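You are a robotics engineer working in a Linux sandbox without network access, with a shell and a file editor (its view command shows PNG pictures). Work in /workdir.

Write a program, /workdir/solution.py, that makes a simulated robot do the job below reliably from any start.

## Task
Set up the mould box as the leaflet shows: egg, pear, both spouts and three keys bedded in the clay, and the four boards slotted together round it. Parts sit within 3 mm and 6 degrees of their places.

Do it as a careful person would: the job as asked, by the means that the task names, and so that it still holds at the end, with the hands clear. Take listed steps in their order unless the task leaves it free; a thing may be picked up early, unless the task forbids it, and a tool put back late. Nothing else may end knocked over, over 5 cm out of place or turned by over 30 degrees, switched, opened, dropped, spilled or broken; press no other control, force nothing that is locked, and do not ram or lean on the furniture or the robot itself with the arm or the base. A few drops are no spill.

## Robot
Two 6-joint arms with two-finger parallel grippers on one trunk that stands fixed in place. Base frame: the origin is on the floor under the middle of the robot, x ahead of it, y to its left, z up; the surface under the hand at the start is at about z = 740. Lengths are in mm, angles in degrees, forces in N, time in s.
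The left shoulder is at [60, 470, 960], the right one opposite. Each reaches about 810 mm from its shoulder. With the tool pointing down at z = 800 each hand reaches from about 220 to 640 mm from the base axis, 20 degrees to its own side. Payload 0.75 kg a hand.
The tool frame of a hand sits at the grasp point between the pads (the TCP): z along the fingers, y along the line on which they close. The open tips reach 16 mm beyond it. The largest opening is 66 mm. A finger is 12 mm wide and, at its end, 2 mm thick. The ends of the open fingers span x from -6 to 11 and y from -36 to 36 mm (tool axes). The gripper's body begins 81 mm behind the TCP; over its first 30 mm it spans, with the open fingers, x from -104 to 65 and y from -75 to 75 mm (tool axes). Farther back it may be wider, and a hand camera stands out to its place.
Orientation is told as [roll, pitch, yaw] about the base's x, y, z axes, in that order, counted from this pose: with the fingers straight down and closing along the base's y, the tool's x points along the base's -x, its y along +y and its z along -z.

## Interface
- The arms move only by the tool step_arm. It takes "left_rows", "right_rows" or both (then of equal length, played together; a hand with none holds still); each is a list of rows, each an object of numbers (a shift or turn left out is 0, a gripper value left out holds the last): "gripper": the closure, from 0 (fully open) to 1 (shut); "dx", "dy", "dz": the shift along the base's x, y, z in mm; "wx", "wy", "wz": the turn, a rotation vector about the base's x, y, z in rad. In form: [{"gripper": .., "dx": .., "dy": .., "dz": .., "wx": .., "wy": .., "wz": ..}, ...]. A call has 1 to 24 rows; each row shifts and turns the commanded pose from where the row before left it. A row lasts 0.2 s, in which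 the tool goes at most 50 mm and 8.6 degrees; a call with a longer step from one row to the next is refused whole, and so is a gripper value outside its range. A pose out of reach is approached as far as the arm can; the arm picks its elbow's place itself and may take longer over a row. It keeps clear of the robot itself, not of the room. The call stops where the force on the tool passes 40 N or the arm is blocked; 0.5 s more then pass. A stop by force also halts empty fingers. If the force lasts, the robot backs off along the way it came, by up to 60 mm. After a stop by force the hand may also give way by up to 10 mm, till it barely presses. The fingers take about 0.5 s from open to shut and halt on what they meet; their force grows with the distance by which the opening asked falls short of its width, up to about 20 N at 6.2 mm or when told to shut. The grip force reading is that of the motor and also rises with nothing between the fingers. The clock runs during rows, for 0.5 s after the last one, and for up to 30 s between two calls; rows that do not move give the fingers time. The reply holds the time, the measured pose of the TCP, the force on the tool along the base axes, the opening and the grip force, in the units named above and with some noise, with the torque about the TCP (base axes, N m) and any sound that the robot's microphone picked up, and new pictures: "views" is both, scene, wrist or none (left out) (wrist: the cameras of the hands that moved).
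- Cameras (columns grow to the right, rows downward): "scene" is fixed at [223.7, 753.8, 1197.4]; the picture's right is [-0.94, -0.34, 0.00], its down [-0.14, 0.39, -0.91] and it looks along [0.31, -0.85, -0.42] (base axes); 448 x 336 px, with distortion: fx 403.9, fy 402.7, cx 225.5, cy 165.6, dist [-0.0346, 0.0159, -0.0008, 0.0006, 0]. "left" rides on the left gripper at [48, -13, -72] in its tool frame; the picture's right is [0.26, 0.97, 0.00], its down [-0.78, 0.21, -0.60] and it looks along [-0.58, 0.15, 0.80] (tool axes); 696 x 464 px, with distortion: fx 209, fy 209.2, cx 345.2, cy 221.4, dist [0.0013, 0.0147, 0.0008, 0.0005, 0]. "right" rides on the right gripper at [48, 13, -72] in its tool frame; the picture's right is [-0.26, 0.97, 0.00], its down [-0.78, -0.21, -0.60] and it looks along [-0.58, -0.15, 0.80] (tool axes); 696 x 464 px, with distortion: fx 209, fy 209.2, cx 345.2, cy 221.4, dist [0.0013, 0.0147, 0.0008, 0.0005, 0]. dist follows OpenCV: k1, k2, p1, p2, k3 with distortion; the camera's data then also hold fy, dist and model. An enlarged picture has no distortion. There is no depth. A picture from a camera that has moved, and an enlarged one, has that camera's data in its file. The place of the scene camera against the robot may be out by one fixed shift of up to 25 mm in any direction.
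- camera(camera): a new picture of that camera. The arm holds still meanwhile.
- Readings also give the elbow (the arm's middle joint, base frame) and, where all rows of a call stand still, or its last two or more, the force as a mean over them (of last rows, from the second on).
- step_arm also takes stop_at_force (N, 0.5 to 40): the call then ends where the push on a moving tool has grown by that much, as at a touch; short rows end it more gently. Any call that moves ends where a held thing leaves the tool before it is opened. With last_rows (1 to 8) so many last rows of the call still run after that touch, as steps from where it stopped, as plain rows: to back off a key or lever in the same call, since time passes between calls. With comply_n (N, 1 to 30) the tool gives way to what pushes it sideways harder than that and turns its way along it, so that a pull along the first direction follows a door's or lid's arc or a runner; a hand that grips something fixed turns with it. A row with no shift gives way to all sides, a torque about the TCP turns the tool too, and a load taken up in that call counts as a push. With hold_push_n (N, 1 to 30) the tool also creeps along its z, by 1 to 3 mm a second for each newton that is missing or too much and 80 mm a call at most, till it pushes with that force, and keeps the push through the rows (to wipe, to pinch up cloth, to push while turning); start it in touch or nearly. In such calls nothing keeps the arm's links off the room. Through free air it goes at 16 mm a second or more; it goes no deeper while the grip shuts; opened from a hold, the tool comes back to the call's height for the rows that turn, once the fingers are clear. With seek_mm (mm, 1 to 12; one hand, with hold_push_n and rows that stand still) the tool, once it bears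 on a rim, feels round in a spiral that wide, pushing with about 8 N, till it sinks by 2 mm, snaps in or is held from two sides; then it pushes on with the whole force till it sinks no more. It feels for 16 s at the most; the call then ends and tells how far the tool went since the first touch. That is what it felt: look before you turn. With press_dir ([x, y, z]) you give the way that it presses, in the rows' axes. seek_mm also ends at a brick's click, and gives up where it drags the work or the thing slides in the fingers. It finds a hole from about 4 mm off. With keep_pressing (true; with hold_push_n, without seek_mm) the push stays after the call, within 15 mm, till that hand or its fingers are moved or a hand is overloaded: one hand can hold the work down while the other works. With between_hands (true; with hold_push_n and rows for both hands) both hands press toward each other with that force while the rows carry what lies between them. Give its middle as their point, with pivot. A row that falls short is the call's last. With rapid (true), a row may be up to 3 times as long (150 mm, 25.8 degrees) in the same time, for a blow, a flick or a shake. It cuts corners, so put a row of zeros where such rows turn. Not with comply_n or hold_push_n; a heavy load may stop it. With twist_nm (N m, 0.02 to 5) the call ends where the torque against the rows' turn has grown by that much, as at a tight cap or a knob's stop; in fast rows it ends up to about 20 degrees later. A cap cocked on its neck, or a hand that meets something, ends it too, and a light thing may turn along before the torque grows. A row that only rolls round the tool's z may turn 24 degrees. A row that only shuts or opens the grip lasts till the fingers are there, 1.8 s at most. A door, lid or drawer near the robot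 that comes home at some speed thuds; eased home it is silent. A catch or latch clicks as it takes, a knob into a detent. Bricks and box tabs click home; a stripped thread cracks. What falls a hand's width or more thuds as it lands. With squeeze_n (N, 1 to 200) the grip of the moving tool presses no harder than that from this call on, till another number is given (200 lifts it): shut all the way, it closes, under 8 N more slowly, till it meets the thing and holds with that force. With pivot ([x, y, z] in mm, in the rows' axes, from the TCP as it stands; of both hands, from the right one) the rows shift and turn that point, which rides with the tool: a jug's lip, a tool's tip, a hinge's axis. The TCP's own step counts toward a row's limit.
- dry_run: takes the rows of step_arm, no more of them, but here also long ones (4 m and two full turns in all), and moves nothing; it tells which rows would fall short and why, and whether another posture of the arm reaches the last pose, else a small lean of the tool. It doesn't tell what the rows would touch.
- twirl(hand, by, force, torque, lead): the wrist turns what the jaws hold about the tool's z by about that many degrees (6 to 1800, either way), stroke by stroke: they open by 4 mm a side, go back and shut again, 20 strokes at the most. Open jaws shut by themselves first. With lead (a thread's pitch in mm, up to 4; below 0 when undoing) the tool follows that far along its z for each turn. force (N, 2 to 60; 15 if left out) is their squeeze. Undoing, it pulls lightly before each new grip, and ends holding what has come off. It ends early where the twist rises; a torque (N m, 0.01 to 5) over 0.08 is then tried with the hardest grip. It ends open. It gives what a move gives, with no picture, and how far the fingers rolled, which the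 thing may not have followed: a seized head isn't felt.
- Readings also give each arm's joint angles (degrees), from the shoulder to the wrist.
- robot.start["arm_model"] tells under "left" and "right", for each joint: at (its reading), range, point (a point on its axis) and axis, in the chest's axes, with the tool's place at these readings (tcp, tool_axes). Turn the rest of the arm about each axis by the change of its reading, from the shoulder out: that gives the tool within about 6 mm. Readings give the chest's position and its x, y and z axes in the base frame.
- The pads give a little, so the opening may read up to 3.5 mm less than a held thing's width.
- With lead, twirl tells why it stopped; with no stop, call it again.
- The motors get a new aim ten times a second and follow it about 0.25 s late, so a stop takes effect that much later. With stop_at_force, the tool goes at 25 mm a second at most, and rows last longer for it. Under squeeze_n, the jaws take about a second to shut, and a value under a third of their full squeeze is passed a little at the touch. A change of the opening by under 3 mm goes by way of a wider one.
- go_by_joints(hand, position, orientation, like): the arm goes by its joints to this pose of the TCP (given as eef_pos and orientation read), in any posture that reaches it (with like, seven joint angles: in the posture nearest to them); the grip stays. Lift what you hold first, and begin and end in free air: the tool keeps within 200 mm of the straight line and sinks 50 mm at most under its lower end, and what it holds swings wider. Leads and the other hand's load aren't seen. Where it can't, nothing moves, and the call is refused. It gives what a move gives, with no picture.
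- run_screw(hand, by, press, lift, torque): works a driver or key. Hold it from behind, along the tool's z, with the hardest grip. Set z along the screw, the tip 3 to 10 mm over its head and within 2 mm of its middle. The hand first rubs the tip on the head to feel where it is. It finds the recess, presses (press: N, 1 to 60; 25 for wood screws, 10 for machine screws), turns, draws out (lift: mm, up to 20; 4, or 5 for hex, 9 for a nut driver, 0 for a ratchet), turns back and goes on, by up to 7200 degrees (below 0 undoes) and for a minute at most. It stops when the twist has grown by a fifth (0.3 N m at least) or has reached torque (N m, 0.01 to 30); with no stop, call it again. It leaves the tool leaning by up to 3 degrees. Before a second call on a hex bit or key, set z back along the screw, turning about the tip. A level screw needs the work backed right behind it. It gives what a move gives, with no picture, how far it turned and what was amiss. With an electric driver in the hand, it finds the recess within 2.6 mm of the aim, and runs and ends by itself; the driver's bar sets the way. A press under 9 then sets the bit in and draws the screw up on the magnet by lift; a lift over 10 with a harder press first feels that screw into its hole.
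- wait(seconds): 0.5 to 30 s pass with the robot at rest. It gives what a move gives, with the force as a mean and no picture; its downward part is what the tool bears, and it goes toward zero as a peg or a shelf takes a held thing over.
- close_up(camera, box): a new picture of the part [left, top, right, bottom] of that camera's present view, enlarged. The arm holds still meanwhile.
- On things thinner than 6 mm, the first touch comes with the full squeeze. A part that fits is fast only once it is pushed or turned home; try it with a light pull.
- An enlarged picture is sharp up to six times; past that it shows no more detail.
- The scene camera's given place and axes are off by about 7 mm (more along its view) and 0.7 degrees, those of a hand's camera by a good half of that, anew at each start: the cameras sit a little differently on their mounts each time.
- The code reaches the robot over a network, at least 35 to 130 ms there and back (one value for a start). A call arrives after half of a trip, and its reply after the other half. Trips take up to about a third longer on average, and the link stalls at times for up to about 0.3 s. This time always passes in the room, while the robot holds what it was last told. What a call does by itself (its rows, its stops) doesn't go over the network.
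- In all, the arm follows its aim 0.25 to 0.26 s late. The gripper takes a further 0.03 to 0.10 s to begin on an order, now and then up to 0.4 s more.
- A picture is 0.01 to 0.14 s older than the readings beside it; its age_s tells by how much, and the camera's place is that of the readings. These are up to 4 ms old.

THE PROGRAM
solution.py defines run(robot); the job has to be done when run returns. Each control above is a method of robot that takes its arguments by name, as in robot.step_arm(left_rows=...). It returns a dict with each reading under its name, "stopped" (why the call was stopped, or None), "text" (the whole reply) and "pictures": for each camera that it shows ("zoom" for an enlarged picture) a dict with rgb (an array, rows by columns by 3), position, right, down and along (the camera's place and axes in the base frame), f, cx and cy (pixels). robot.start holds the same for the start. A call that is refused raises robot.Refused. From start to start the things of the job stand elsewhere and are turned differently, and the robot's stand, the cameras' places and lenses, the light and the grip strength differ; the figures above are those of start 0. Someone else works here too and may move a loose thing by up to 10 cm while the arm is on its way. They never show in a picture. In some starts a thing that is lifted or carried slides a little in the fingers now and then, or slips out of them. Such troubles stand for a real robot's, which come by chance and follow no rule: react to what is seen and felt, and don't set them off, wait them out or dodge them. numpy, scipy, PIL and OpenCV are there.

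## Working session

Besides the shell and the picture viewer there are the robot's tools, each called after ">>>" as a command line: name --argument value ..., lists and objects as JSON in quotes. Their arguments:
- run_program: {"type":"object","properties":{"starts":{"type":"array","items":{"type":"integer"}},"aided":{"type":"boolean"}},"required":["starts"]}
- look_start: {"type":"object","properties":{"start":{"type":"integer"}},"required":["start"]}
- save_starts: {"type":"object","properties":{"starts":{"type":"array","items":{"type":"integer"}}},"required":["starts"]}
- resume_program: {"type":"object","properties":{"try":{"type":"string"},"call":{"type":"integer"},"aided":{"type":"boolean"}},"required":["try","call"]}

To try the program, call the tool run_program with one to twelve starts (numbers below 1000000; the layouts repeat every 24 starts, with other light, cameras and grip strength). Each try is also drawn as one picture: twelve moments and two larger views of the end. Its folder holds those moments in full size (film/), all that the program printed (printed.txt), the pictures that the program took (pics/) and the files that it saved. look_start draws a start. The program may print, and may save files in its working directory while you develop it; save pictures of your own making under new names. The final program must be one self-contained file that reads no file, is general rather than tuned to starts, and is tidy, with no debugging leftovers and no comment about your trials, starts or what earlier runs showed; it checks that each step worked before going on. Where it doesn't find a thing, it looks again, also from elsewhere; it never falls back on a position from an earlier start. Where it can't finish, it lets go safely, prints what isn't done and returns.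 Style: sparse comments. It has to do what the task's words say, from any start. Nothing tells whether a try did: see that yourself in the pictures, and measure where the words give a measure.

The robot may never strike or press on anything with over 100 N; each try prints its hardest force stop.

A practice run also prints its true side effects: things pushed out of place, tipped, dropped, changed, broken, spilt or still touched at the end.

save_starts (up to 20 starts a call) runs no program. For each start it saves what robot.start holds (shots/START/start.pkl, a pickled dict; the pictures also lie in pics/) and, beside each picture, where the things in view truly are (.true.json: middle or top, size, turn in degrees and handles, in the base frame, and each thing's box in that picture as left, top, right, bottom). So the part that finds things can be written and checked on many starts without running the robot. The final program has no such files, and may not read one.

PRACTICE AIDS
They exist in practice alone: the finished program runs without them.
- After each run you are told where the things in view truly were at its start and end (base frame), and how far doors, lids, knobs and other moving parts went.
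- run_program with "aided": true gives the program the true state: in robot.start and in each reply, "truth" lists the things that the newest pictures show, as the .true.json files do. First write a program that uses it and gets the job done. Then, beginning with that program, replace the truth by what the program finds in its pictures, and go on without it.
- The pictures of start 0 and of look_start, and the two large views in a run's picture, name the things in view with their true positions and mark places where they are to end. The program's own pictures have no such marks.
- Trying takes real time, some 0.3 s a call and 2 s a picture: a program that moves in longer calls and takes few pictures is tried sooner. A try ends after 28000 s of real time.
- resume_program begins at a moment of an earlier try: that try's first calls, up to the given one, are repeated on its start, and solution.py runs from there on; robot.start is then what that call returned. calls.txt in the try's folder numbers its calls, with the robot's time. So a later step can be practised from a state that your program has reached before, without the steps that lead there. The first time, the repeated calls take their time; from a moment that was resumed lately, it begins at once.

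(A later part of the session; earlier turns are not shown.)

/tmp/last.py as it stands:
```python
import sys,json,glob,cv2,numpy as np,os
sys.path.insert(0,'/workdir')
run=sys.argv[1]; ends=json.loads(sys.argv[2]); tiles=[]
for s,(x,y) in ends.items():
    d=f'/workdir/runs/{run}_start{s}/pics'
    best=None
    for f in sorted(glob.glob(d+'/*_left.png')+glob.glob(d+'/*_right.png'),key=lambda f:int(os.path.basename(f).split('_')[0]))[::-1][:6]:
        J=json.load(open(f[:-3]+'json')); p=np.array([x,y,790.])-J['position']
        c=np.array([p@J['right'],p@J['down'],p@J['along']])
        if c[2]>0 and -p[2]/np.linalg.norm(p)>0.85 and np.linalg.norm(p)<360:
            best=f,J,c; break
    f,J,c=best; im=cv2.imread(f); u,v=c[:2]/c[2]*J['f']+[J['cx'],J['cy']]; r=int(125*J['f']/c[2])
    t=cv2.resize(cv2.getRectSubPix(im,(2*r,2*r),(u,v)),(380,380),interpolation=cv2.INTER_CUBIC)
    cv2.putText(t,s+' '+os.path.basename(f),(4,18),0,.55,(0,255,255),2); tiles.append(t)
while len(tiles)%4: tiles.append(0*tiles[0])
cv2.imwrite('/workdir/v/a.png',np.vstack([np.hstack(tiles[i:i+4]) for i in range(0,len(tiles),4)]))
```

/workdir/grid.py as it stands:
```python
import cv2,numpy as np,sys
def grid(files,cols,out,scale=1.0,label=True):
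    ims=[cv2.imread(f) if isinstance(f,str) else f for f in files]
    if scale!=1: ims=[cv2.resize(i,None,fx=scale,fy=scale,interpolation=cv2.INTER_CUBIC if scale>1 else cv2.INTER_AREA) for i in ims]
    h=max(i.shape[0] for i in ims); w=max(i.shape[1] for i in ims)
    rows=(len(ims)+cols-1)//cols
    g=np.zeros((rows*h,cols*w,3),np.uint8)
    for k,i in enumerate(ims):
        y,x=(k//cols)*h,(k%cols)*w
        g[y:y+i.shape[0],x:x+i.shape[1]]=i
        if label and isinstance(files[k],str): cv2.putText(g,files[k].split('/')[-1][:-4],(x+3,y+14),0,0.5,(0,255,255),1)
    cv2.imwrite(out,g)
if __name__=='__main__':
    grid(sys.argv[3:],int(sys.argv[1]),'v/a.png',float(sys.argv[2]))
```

>>> run_program --starts '[200,201,203,204,205,206,207,208,209,210]'

```text
start 200: the program ran to its end; ended at 764 s after 471 calls; force stops 0; side effects: none; picture: runs/047_start200/film.png
truly, at the start (base frame, mm): mould board middle [348.0, 45.0, 763.0], turned 102.0 degrees; clay egg middle [421.0, -189.0, 759.0], turned 116.0 degrees; pouring spout middle [526.0, -199.0, 774.0], turned -86.0 degrees; clay pear middle [621.0, -312.0, 757.0], turned -121.0 degrees; pouring spout middle [534.0, -309.0, 774.0], turned -86.0 degrees; mould key middle [688.0, -228.0, 753.0], turned -16.0 degrees; mould key middle [673.0, -184.0, 753.0], turned 137.0 degrees; mould key middle [376.0, -135.0, 753.0], turned -153.0 degrees; long board middle [576.0, 296.0, 788.0], turned -127.0 degrees; short board middle [613.0, 269.0, 788.0], turned -127.0 degrees; long board middle [650.0, 241.0, 788.0], turned -127.0 degrees; short board middle [687.0, 214.0, 788.0], turned -127.0 degrees; model rest middle [514.0, -225.0, 755.0], turned -86.0 degrees; key block middle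 [605.0, -185.0, 748.0], turned -90.0 degrees
truly, at the end (base frame, mm): mould board middle [348.0, 45.0, 763.0], turned 102.0 degrees; clay egg middle [352.0, 15.0, 786.0], turned 102.0 degrees; pouring spout middle [299.0, 66.0, 785.0], turned 101.0 degrees; clay pear middle [342.0, 74.0, 786.0], turned 102.0 degrees; pouring spout middle [311.0, 7.0, 785.0], turned 102.0 degrees; mould key middle [402.0, 1.0, 790.0], turned 30.0 degrees; mould key middle [381.0, 107.0, 790.0], turned 176.0 degrees; mould key middle [305.0, 36.0, 790.0], turned 133.0 degrees; long board middle [410.0, 56.0, 798.0], turned 102.0 degrees; short board middle [333.0, 116.0, 798.0], turned -168.0 degrees; long board middle [287.0, 31.0, 798.0], turned -78.0 degrees; short board middle [363.0, -28.0, 798.0], turned -168.0 degrees
Trying again: the key has moved
Trying again: the key has moved
Trying again: the rack doesn't show clearly
The mould box is set up.

start 201: the program ran to its end; ended at 920 s after 532 calls; force stops 0; side effects: none; picture: runs/047_start201/film.png
truly, at the start (base frame, mm): mould board middle [520.0, -3.0, 763.0], turned -96.0 degrees; clay egg middle [487.0, -439.0, 759.0], turned -144.0 degrees; pouring spout middle [468.0, -247.0, 774.0], turned -91.0 degrees; clay pear middle [359.0, -204.0, 757.0], turned -121.0 degrees; pouring spout middle [465.0, -357.0, 774.0], turned -91.0 degrees; mould key middle [540.0, -378.0, 749.0], turned -177.0 degrees; mould key middle [336.0, -5.0, 753.0], turned -164.0 degrees; mould key middle [616.0, -187.0, 753.0], turned 89.0 degrees; long board middle [463.0, 306.0, 788.0], turned -122.0 degrees; short board middle [502.0, 281.0, 788.0], turned -122.0 degrees; long board middle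 [541.0, 257.0, 788.0], turned -122.0 degrees; short board middle [580.0, 232.0, 788.0], turned -122.0 degrees; model rest middle [454.0, -271.0, 755.0], turned -91.0 degrees; key block middle [542.0, -238.0, 748.0], turned -85.0 degrees; board rack middle [522.0, 269.0, 754.0], turned -122.0 degrees
truly, at the end (base frame, mm): mould board middle [474.0, 6.0, 763.0], turned -95.0 degrees; clay egg middle [480.0, 35.0, 786.0], turned -95.0 degrees; pouring spout middle [521.0, 32.0, 785.0], turned -95.0 degrees; clay pear middle [472.0, -24.0, 786.0], turned -95.0 degrees; pouring spout middle [516.0, -28.0, 785.0], turned -95.0 degrees; mould key middle [436.0, 64.0, 790.0], turned 159.0 degrees; mould key middle [426.0, -44.0, 790.0], turned -164.0 degrees; mould key middle [518.0, 1.0, 790.0], turned 96.0 degrees; long board middle [537.0, 1.0, 798.0], turned -95.0 degrees; short board middle [469.0, -67.0, 798.0], turned 175.0 degrees; long board middle [412.0, 12.0, 798.0], turned -95.0 degrees; short board middle [481.0, 79.0, 798.0], turned 175.0 degrees
The mould box is set up.

start 203: the program ran to its end; ended at 886 s after 521 calls; force stops 0; side effects: none; picture: runs/047_start203/film.png
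truly, at the start (base frame, mm): mould board middle [514.0, 20.0, 763.0], turned -96.0 degrees; clay egg middle [382.0, -379.0, 759.0], turned -142.0 degrees; pouring spout middle [472.0, -232.0, 774.0], turned -90.0 degrees; clay pear middle [371.0, -229.0, 757.0], turned 108.0 degrees; pouring spout middle [471.0, -342.0, 774.0], turned -90.0 degrees; mould key middle [621.0, -149.0, 753.0], turned 81.0 degrees; mould key middle [692.0, -286.0, 753.0], turned -135.0 degrees; mould key middle [364.0, 28.0, 753.0], turned -113.0 degrees; long board middle [471.0, 297.0, 788.0], turned -93.0 degrees; short board middle [517.0, 295.0, 788.0], turned -93.0 degrees; long board middle [563.0, 292.0, 788.0], turned -93.0 degrees; short board middle [609.0, 290.0, 788.0], turned -93.0 degrees; model rest middle [458.0, -257.0, 755.0], turned -90.0 degrees; board rack middle [540.0, 293.0, 754.0], turned -93.0 degrees; key block middle [555.0, -235.0, 748.0], turned -90.0 degrees
truly, at the end (base frame, mm): mould board middle [418.0, 29.0, 763.0], turned -94.0 degrees; clay egg middle [422.0, 59.0, 786.0], turned -94.0 degrees; pouring spout middle [464.0, 56.0, 785.0], turned -93.0 degrees; clay pear middle [416.0, -1.0, 786.0], turned -94.0 degrees; pouring spout middle [460.0, -4.0, 785.0], turned -93.0 degrees; mould key middle [370.0, -22.0, 790.0], turned 130.0 degrees; mould key middle [377.0, 86.0, 790.0], turned -91.0 degrees; mould key middle [462.0, 27.0, 790.0], turned 108.0 degrees; long board middle [480.0, 26.0, 798.0], turned -94.0 degrees; short board middle [413.0, -43.0, 798.0], turned -4.0 degrees; long board middle [355.0, 34.0, 798.0], turned -94.0 degrees; short board middle [422.0, 103.0, 798.0], turned -4.0 degrees
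Trying again: no hand can take the key
The mould box is set up.

start 204: the program ran to its end; ended at 770 s after 466 calls; force stops 0; side effects: none; picture: runs/047_start204/film.png
truly, at the start (base frame, mm): mould board middle [367.0, -25.0, 763.0], turned -7.0 degrees; clay egg middle [362.0, -335.0, 759.0], turned 56.0 degrees; pouring spout middle [474.0, -308.0, 774.0], turned -88.0 degrees; clay pear middle [571.0, -428.0, 757.0], turned -89.0 degrees; pouring spout middle [478.0, -418.0, 774.0], turned -88.0 degrees; mould key middle [340.0, -175.0, 753.0], turned -91.0 degrees; mould key middle [489.0, -168.0, 753.0], turned 167.0 degrees; mould key middle [620.0, -66.0, 753.0], turned 15.0 degrees; long board middle [482.0, 202.0, 788.0], turned -100.0 degrees; short board middle [527.0, 194.0, 788.0], turned -100.0 degrees; long board middle [572.0, 186.0, 788.0], turned -100.0 degrees; short board middle [618.0, 179.0, 788.0], turned -100.0 degrees; model rest middle [461.0, -334.0, 755.0], turned -88.0 degrees; key block middle [555.0, -285.0, 748.0], turned -90.0 degrees; board rack middle [550.0, 190.0, 754.0], turned -100.0 degrees
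truly, at the end (base frame, mm): mould board middle [367.0, -25.0, 763.0], turned -7.0 degrees; clay egg middle [337.0, -18.0, 786.0], turned -7.0 degrees; pouring spout middle [402.0, 16.0, 785.0], turned -7.0 degrees; clay pear middle [397.0, -28.0, 786.0], turned -7.0 degrees; pouring spout middle [342.0, 23.0, 785.0], turned -7.0 degrees; mould key middle [416.0, -74.0, 790.0], turned -138.0 degrees; mould key middle [372.0, 20.0, 790.0], turned 44.0 degrees; mould key middle [309.0, -62.0, 790.0], turned 69.0 degrees; long board middle [373.0, 38.0, 798.0], turned 173.0 degrees; short board middle [439.0, -33.0, 798.0], turned -97.0 degrees; long board middle [358.0, -87.0, 798.0], turned -7.0 degrees; short board middle [293.0, -15.0, 798.0], turned -97.0 degrees; model rest middle [460.0, -334.0, 755.0], turned -88.0 degrees
The mould box is set up.

start 205: the program ran to its end; ended at 850 s after 517 calls; force stops 0; side effects: none; picture: runs/047_start205/film.png
truly, at the start (base frame, mm): mould board middle [575.0, -58.0, 763.0], turned -92.0 degrees; clay egg middle [554.0, -404.0, 759.0], turned 30.0 degrees; pouring spout middle [424.0, -321.0, 774.0], turned -84.0 degrees; clay pear middle [390.0, -149.0, 757.0], turned 124.0 degrees; pouring spout middle [436.0, -430.0, 774.0], turned -84.0 degrees; mould key middle [383.0, -14.0, 753.0], turned 177.0 degrees; mould key middle [617.0, -303.0, 753.0], turned 49.0 degrees; mould key middle [286.0, -49.0, 753.0], turned 123.0 degrees; long board middle [466.0, 192.0, 788.0], turned -73.0 degrees; short board middle [510.0, 205.0, 788.0], turned -73.0 degrees; long board middle [554.0, 219.0, 788.0], turned -73.0 degrees; short board middle [598.0, 232.0, 788.0], turned -73.0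 degrees; board rack middle [532.0, 212.0, 754.0], turned -73.0 degrees; model rest middle [413.0, -347.0, 755.0], turned -84.0 degrees; key block middle [556.0, -294.0, 748.0], turned -83.0 degrees
truly, at the end (base frame, mm): mould board middle [527.0, -61.0, 763.0], turned -94.0 degrees; clay egg middle [531.0, -31.0, 786.0], turned -94.0 degrees; pouring spout middle [573.0, -34.0, 785.0], turned -94.0 degrees; clay pear middle [525.0, -91.0, 787.0], turned -94.0 degrees; pouring spout middle [569.0, -94.0, 785.0], turned -94.0 degrees; mould key middle [487.0, -3.0, 790.0], turned 130.0 degrees; mould key middle [571.0, -64.0, 790.0], turned 24.0 degrees; mould key middle [479.0, -111.0, 790.0], turned 79.0 degrees; long board middle [589.0, -64.0, 798.0], turned -94.0 degrees; short board middle [522.0, -133.0, 798.0], turned 176.0 degrees; long board middle [464.0, -55.0, 798.0], turned -94.0 degrees; short board middle [532.0, 13.0, 798.0], turned -4.0 degrees; model rest middle [413.0, -348.0, 755.0], turned -84.0 degrees
The mould box is set up.

start 206: the program ran to its end; ended at 879 s after 526 calls; force stops 0; side effects: none; picture: runs/047_start206/film.png
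truly, at the start (base frame, mm): mould board middle [532.0, -53.0, 763.0], turned 102.0 degrees; clay egg middle [299.0, -373.0, 759.0], turned 110.0 degrees; pouring spout middle [446.0, -289.0, 774.0], turned -89.0 degrees; clay pear middle [338.0, -67.0, 757.0], turned 16.0 degrees; pouring spout middle [448.0, -399.0, 774.0], turned -89.0 degrees; mould key middle [369.0, -460.0, 753.0], turned 124.0 degrees; mould key middle [309.0, -132.0, 753.0], turned 25.0 degrees; mould key middle [644.0, -241.0, 753.0], turned -4.0 degrees; long board middle [292.0, 226.0, 788.0], turned -109.0 degrees; short board middle [335.0, 211.0, 788.0], turned -109.0 degrees; long board middle [379.0, 195.0, 788.0], turned -109.0 degrees; short board middle [422.0, 180.0, 788.0], turned -109.0 degrees; board rack middle [357.0, 203.0, 754.0], turned -109.0 degrees; model rest middle [433.0, -314.0, 755.0], turned -89.0 degrees; key block middle [555.0, -285.0, 748.0], turned -90.0 degrees
truly, at the end (base frame, mm): mould board middle [485.0, -59.0, 763.0], turned 100.0 degrees; clay egg middle [488.0, -89.0, 786.0], turned 104.0 degrees; clay pear middle [480.0, -30.0, 786.0], turned 100.0 degrees; mould key middle [537.0, -104.0, 790.0], turned 78.0 degrees; mould key middle [519.0, 1.0, 790.0], turned 4.0 degrees; long board middle [423.0, -69.0, 798.0], turned -80.0 degrees; short board middle [472.0, 13.0, 798.0], turned 9.0 degrees; long board middle [547.0, -49.0, 798.0], turned -80.0 degrees; short board middle [498.0, -131.0, 798.0], turned -171.0 degrees; model rest middle [430.0, -313.0, 755.0], turned -89.0 degrees
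The mould box is set up.

start 207: the program ran to its end; ended at 822 s after 488 calls; force stops 0; side effects: none; picture: runs/047_start207/film.png
truly, at the start (base frame, mm): mould board middle [432.0, -28.0, 763.0], turned 89.0 degrees; clay egg middle [404.0, -392.0, 759.0], turned -27.0 degrees; pouring spout middle [465.0, -297.0, 774.0], turned -79.0 degrees; clay pear middle [677.0, -341.0, 757.0], turned -175.0 degrees; pouring spout middle [485.0, -405.0, 774.0], turned -79.0 degrees; mould key middle [653.0, -155.0, 753.0], turned -47.0 degrees; mould key middle [556.0, -183.0, 753.0], turned -166.0 degrees; mould key middle [641.0, -443.0, 753.0], turned -102.0 degrees; long board middle [390.0, 223.0, 788.0], turned -94.0 degrees; short board middle [436.0, 220.0, 788.0], turned -94.0 degrees; long board middle [482.0, 217.0, 788.0], turned -94.0 degrees; short board middle [528.0, 214.0, 788.0], turned -94.0 degrees; board rack middle [459.0, 219.0, 754.0], turned -94.0 degrees; model rest middle [456.0, -324.0, 755.0], turned -79.0 degrees; key block middle [605.0, -285.0, 748.0], turned -90.0 degrees
truly, at the end (base frame, mm): mould board middle [432.0, -28.0, 763.0], turned 89.0 degrees; clay egg middle [429.0, -58.0, 786.0], turned 89.0 degrees; pouring spout middle [387.0, 3.0, 785.0], turned 89.0 degrees; clay pear middle [432.0, 2.0, 787.0], turned 90.0 degrees; pouring spout middle [388.0, -57.0, 785.0], turned 89.0 degrees; mould key middle [475.0, -82.0, 790.0], turned -54.0 degrees; mould key middle [388.0, -27.0, 790.0], turned -119.0 degrees; mould key middle [476.0, 25.0, 790.0], turned -104.0 degrees; long board middle [369.0, -27.0, 798.0], turned -91.0 degrees; short board middle [433.0, 45.0, 798.0], turned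 -1.0 degrees; long board middle [495.0, -30.0, 798.0], turned -91.0 degrees; short board middle [430.0, -102.0, 798.0], turned -1.0 degrees; model rest middle [455.0, -323.0, 755.0], turned -79.0 degrees
The mould box is set up.

start 208: the program ran to its end; ended at 1138 s after 652 calls; force stops 0; side effects: none; picture: runs/047_start208/film.png
truly, at the start (base frame, mm): mould board middle [503.0, 4.0, 763.0], turned -4.0 degrees; clay egg middle [587.0, -347.0, 759.0], turned 95.0 degrees; pouring spout middle [477.0, -220.0, 774.0], turned -84.0 degrees; clay pear middle [424.0, -385.0, 757.0], turned -145.0 degrees; pouring spout middle [489.0, -329.0, 774.0], turned -84.0 degrees; mould key middle [337.0, -31.0, 753.0], turned 73.0 degrees; mould key middle [612.0, -217.0, 753.0], turned -48.0 degrees; mould key middle [341.0, -115.0, 753.0], turned -79.0 degrees; long board middle [488.0, 292.0, 788.0], turned -113.0 degrees; short board middle [530.0, 274.0, 788.0], turned -113.0 degrees; long board middle [572.0, 256.0, 788.0], turned -113.0 degrees; short board middle [615.0, 238.0, 788.0], turned -113.0 degrees; model rest middle [466.0, -246.0, 755.0], turned -84.0 degrees; board rack middle [551.0, 265.0, 754.0], turned -113.0 degrees; key block middle [555.0, -235.0, 748.0], turned -90.0 degrees
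truly, at the end (base frame, mm): mould board middle [469.0, 27.0, 763.0], turned -5.0 degrees; clay egg middle [439.0, 33.0, 786.0], turned -5.0 degrees; pouring spout middle [442.0, 74.0, 785.0], turned -4.0 degrees; clay pear middle [499.0, 26.0, 786.0], turned -5.0 degrees; pouring spout middle [502.0, 70.0, 785.0], turned -5.0 degrees; mould key middle [473.0, 72.0, 790.0], turned 63.0 degrees; long board middle [463.0, -35.0, 798.0], turned 175.0 degrees; short board middle [541.0, 22.0, 798.0], turned -94.0 degrees; long board middle [473.0, 91.0, 798.0], turned -5.0 degrees; short board middle [394.0, 34.0, 798.0], turned 86.0 degrees
Trying again: the right arm stopped: stopped in row 4 (right hand): the held thing left the tool; the commanded pose is now the measured one
Trying again: the key has moved
Trying again: the key has moved
Trying again: the short can't be put down as it is held
The mould box is set up.

start 209: the program ran to its end; ended at 1136 s after 672 calls; force stops 0; side effects: none; picture: runs/047_start209/film.png
truly, at the start (base frame, mm): mould board middle [597.0, -57.0, 763.0], turned -88.0 degrees; clay egg middle [433.0, -366.0, 759.0], turned -153.0 degrees; pouring spout middle [510.0, -303.0, 774.0], turned -90.0 degrees; clay pear middle [584.0, -427.0, 757.0], turned 105.0 degrees; pouring spout middle [510.0, -413.0, 774.0], turned -90.0 degrees; mould key middle [387.0, -72.0, 753.0], turned 43.0 degrees; mould key middle [361.0, -307.0, 753.0], turned 166.0 degrees; mould key middle [339.0, -156.0, 753.0], turned -112.0 degrees; long board middle [421.0, 131.0, 788.0], turned -61.0 degrees; short board middle [461.0, 153.0, 788.0], turned -61.0 degrees; long board middle [501.0, 175.0, 788.0],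 turned -61.0 degrees; short board middle [541.0, 198.0, 788.0], turned -61.0 degrees; board rack middle [481.0, 164.0, 754.0], turned -61.0 degrees; model rest middle [497.0, -328.0, 755.0], turned -90.0 degrees; key block middle [605.0, -285.0, 748.0], turned -90.0 degrees
truly, at the end (base frame, mm): mould board middle [506.0, -79.0, 763.0], turned -87.0 degrees; clay egg middle [508.0, -49.0, 786.0], turned -87.0 degrees; pouring spout middle [549.0, -47.0, 785.0], turned -87.0 degrees; clay pear middle [509.0, -109.0, 786.0], turned -87.0 degrees; pouring spout middle [553.0, -107.0, 785.0], turned -86.0 degrees; mould key middle [460.0, -27.0, 790.0], turned -39.0 degrees; mould key middle [551.0, -77.0, 790.0], turned 69.0 degrees; mould key middle [465.0, -135.0, 790.0], turned -163.0 degrees; long board middle [569.0, -75.0, 798.0], turned -87.0 degrees; short board middle [510.0, -152.0, 798.0], turned -177.0 degrees; long board middle [443.0, -82.0, 798.0], turned -87.0 degrees; short board middle [503.0, -5.0, 798.0], turned 3.0 degrees
Trying again: the key can't be put down as it is held
Trying again: something is in the left hand's way
The mould box is set up.

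start 210: the program ran to its end; ended at 794 s after 493 calls; force stops 0; side effects: none; picture: runs/047_start210/film.png
truly, at the start (base frame, mm): mould board middle [399.0, 46.0, 763.0], turned 180.0 degrees; clay egg middle [611.0, -328.0, 759.0], turned -84.0 degrees; pouring spout middle [491.0, -192.0, 774.0], turned -92.0 degrees; clay pear middle [417.0, -87.0, 757.0], turned -169.0 degrees; pouring spout middle [488.0, -302.0, 774.0], turned -92.0 degrees; mould key middle [501.0, -394.0, 753.0], turned -49.0 degrees; mould key middle [680.0, -287.0, 753.0], turned 34.0 degrees; mould key middle [736.0, -224.0, 753.0], turned -103.0 degrees; long board middle [579.0, 293.0, 788.0], turned -109.0 degrees; short board middle [622.0, 278.0, 788.0], turned -109.0 degrees; long board middle [666.0, 263.0, 788.0], turned -109.0 degrees; short board middle [709.0, 247.0, 788.0], turned -109.0 degrees; model rest middle [477.0, -217.0, 755.0], turned -92.0 degrees; key block middle [605.0, -185.0, 748.0], turned -90.0 degrees; board rack middle [644.0, 270.0, 754.0], turned -109.0 degrees
truly, at the end (base frame, mm): mould board middle [399.0, 46.0, 763.0], turned 180.0 degrees; clay egg middle [429.0, 43.0, 786.0], turned 180.0 degrees; pouring spout middle [429.0, 3.0, 785.0], turned 180.0 degrees; pouring spout middle [369.0, 2.0, 785.0], turned 180.0 degrees; mould key middle [399.0, 2.0, 790.0], turned -96.0 degrees; mould key middle [453.0, 89.0, 790.0], turned -33.0 degrees; long board middle [400.0, -17.0, 798.0], turned 180.0 degrees; short board middle [326.0, 46.0, 798.0], turned -90.0 degrees; long board middle [400.0, 109.0, 798.0], turned 180.0 degrees; short board middle [473.0, 46.0, 798.0], turned 90.0 degrees
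The mould box is set up.
```

```bash
cd /workdir; cat /tmp/off.py; python3 /tmp/off.py <<'E'
200;348 45 102;e 352 15 786;s 299 66 785;p 342 74 786;s 311 7 785;k 402 1 790;k 381 107 790;k 305 36 790;L 410 56 798;S 333 116 798;L 287 31 798;S 363 -28 798
201;474 6 -95;e 480 35 786;s 521 32 785;p 472 -24 786;s 516 -28 785;k 436 64 790;k 426 -44 790;k 518 1 790;L 537 1 798;S 469 -67 798;L 412 12 798;S 481 79 798
203;418 29 -94;e 422 59 786;s 464 56 785;p 416 -1 786;s 460 -4 785;k 370 -22 790;k 377 86 790;k 462 27 790;L 480 26 798;S 413 -43 798;L 355 34 798;S 422 103 798
204;367 -25 -7;e 337 -18 786;s 402 16 785;p 397 -28 786;s 342 23 785;k 416 -74 790;k 372 20 790;k 309 -62 790;L 373 38 798;S 439 -33 798;L 358 -87 798;S 293 -15 798
205;527 -61 -94;e 531 -31 786;s 573 -34 785;p 525 -91 787;s 569 -94 785;k 487 -3 790;k 571 -64 790;k 479 -111 790;L 589 -64 798;S 522 -133 798;L 464 -55 798;S 532 13 798
206;485 -59 100;e 488 -89 786;p 480 -30 786;k 537 -104 790;k 519 1 790;L 423 -69 798;S 472 13 798;L 547 -49 798;S 498 -131 798
207;432 -28 89;e 429 -58 786;s 387 3 785;p 432 2 787;s 388 -57 785;k 475 -82 790;k 388 -27 790;k 476 25 790;L 369 -27 798;S 433 45 798;L 495 -30 798;S 430 -102 798
208;469 27 -5;e 439 33 786;s 442 74 785;p 499 26 786;s 502 70 785;k 473 72 790;L 463 -35 798;S 541 22 798;L 473 91 798;S 394 34 798
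209;506 -79 -87;e 508 -49 786;s 549 -47 785;p 509 -109 786;s 553 -107 785;k 460 -27 790;k 551 -77 790;k 465 -135 790;L 569 -75 798;S 510 -152 798;L 443 -82 798;S 503 -5 798
210;399 46 180;e 429 43 786;s 429 3 785;s 369 2 785;k 399 2 790;k 453 89 790;L 400 -17 798;S 326 46 798;L 400 109 798;S 473 46 798
E
python3 /tmp/last.py 047 '{"200":[348,45],"201":[474,6],"203":[418,29],"204":[367,-25],"205":[527,-61],"206":[485,-59],"207":[432,-28],"208":[469,27],"209":[506,-79],"210":[399,46]}'; cmp solution.py runs/047_start200/solution.py && echo same
```

```text
import numpy as np,sys
P={'e':[(-30,3,786)],'p':[(30,1,786)],'s':[(-30,44,786),(30,44,786)],'k':[(0,44,790),(54,-44,790),(-54,-44,790)],'L':[(0,63.25,798),(0,-63.25,798)],'S':[(73.25,0,798),(-73.25,0,798)]}
for line in sys.stdin:
    name,m,*rest=line.split(';'); x,y,a=map(float,m.split()); c,s=np.cos(np.radians(a)),np.sin(np.radians(a)); out=[]
    for r in rest:
        k,*v=r.split(); v=list(map(float,v)); d=np.array([c*(v[0]-x)+s*(v[1]-y),-s*(v[0]-x)+c*(v[1]-y),v[2]])
        out.append((k,min(np.linalg.norm(d-p) for p in P[k])))
    print(name,len(out),'max %.1f'%max(o for _,o in out),' '.join('%s%.1f'%o for o in out))
200 11 max 2.2 e0.7 s1.3 p1.2 s1.1 k0.4 k1.2 k0.2 L2.2 S0.7 L1.2 S1.4
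201 11 max 1.4 e0.7 s1.1 p0.4 s1.3 k1.2 k0.5 k1.2 L0.5 S1.4 L1.1 S0.6
203 11 max 1.8 e1.1 s1.0 p0.9 s1.0 k0.4 k0.9 k1.1 L1.8 S1.1 L0.6 S1.4
204 11 max 1.7 e0.7 s1.4 p0.4 s1.3 k1.5 k1.4 k1.0 L1.7 S1.2 L1.5 S1.7
205 11 max 1.8 e1.1 s1.0 p1.3 s1.0 k1.1 k0.1 k0.9 L1.8 S1.1 L1.6 S0.9
206 8 max 1.3 e0.7 p1.3 k0.9 k0.8 L1.0 S0.3 L1.0 S0.3
207 11 max 1.8 e0.5 s1.8 p1.1 s1.1 k0.8 k0.2 k1.0 L0.3 S0.4 L0.9 S1.0
208 9 max 2.2 e0.5 s1.5 p0.6 s2.2 k1.2 L1.1 S1.7 L1.8 S2.1
209 11 max 1.8 e0.6 s1.2 p0.4 s1.8 k0.9 k1.1 k0.3 L0.7 S0.2 L0.4 S1.2
210 9 max 1.4 e0.0 s1.4 s1.0 k0.0 k1.0 L1.0 S0.2 L1.0 S0.8
same
```

View /workdir/v/a.png

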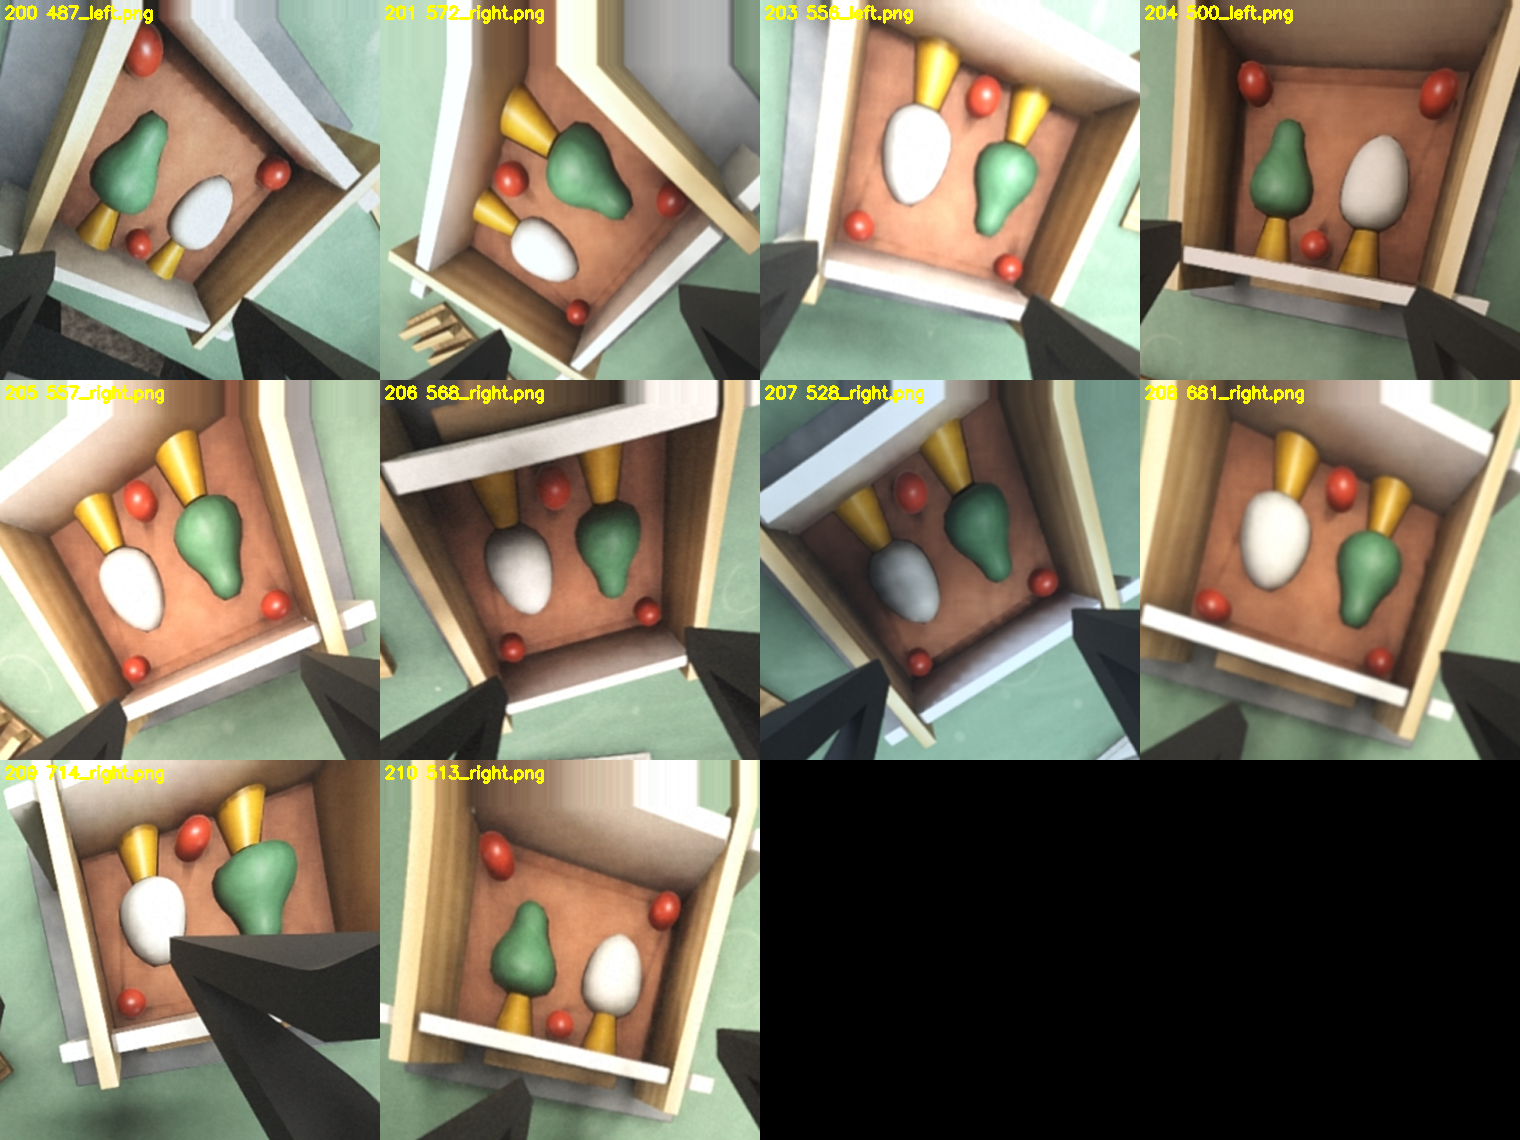

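```bash
cd /workdir; python3 grid.py 7 0.33 $(for s in 206 208 210; do ls runs/047_start$s/pics/*_zoom.png | sort -t/ -k4 -n | tail -7; done)
```

```text
(no output)
```

View /workdir/v/a.png

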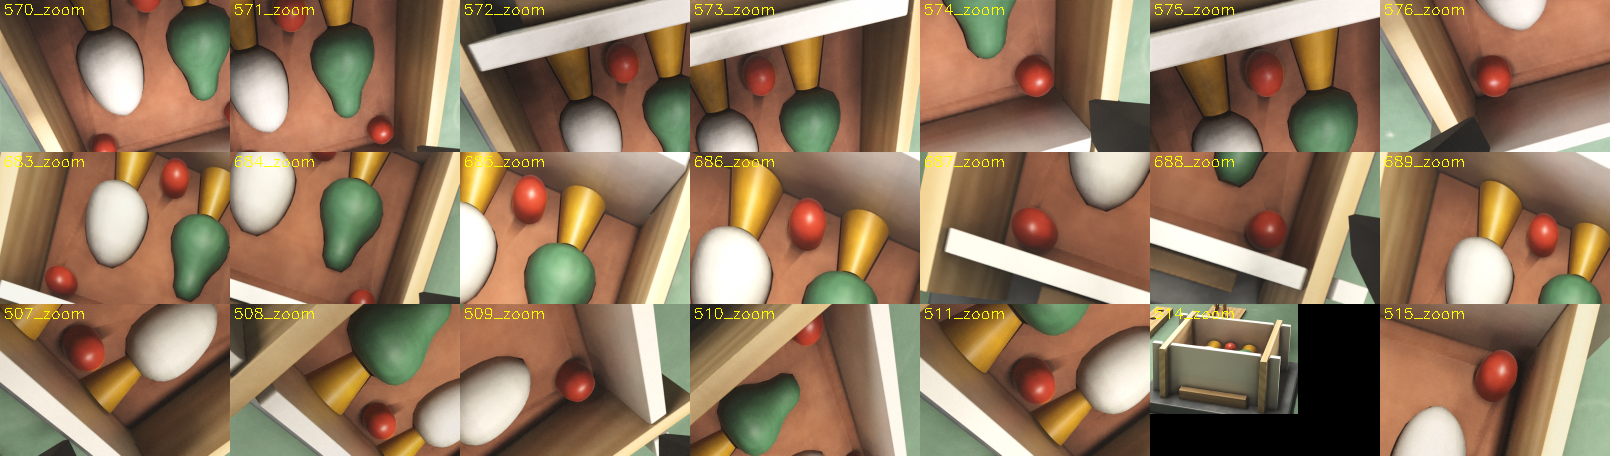

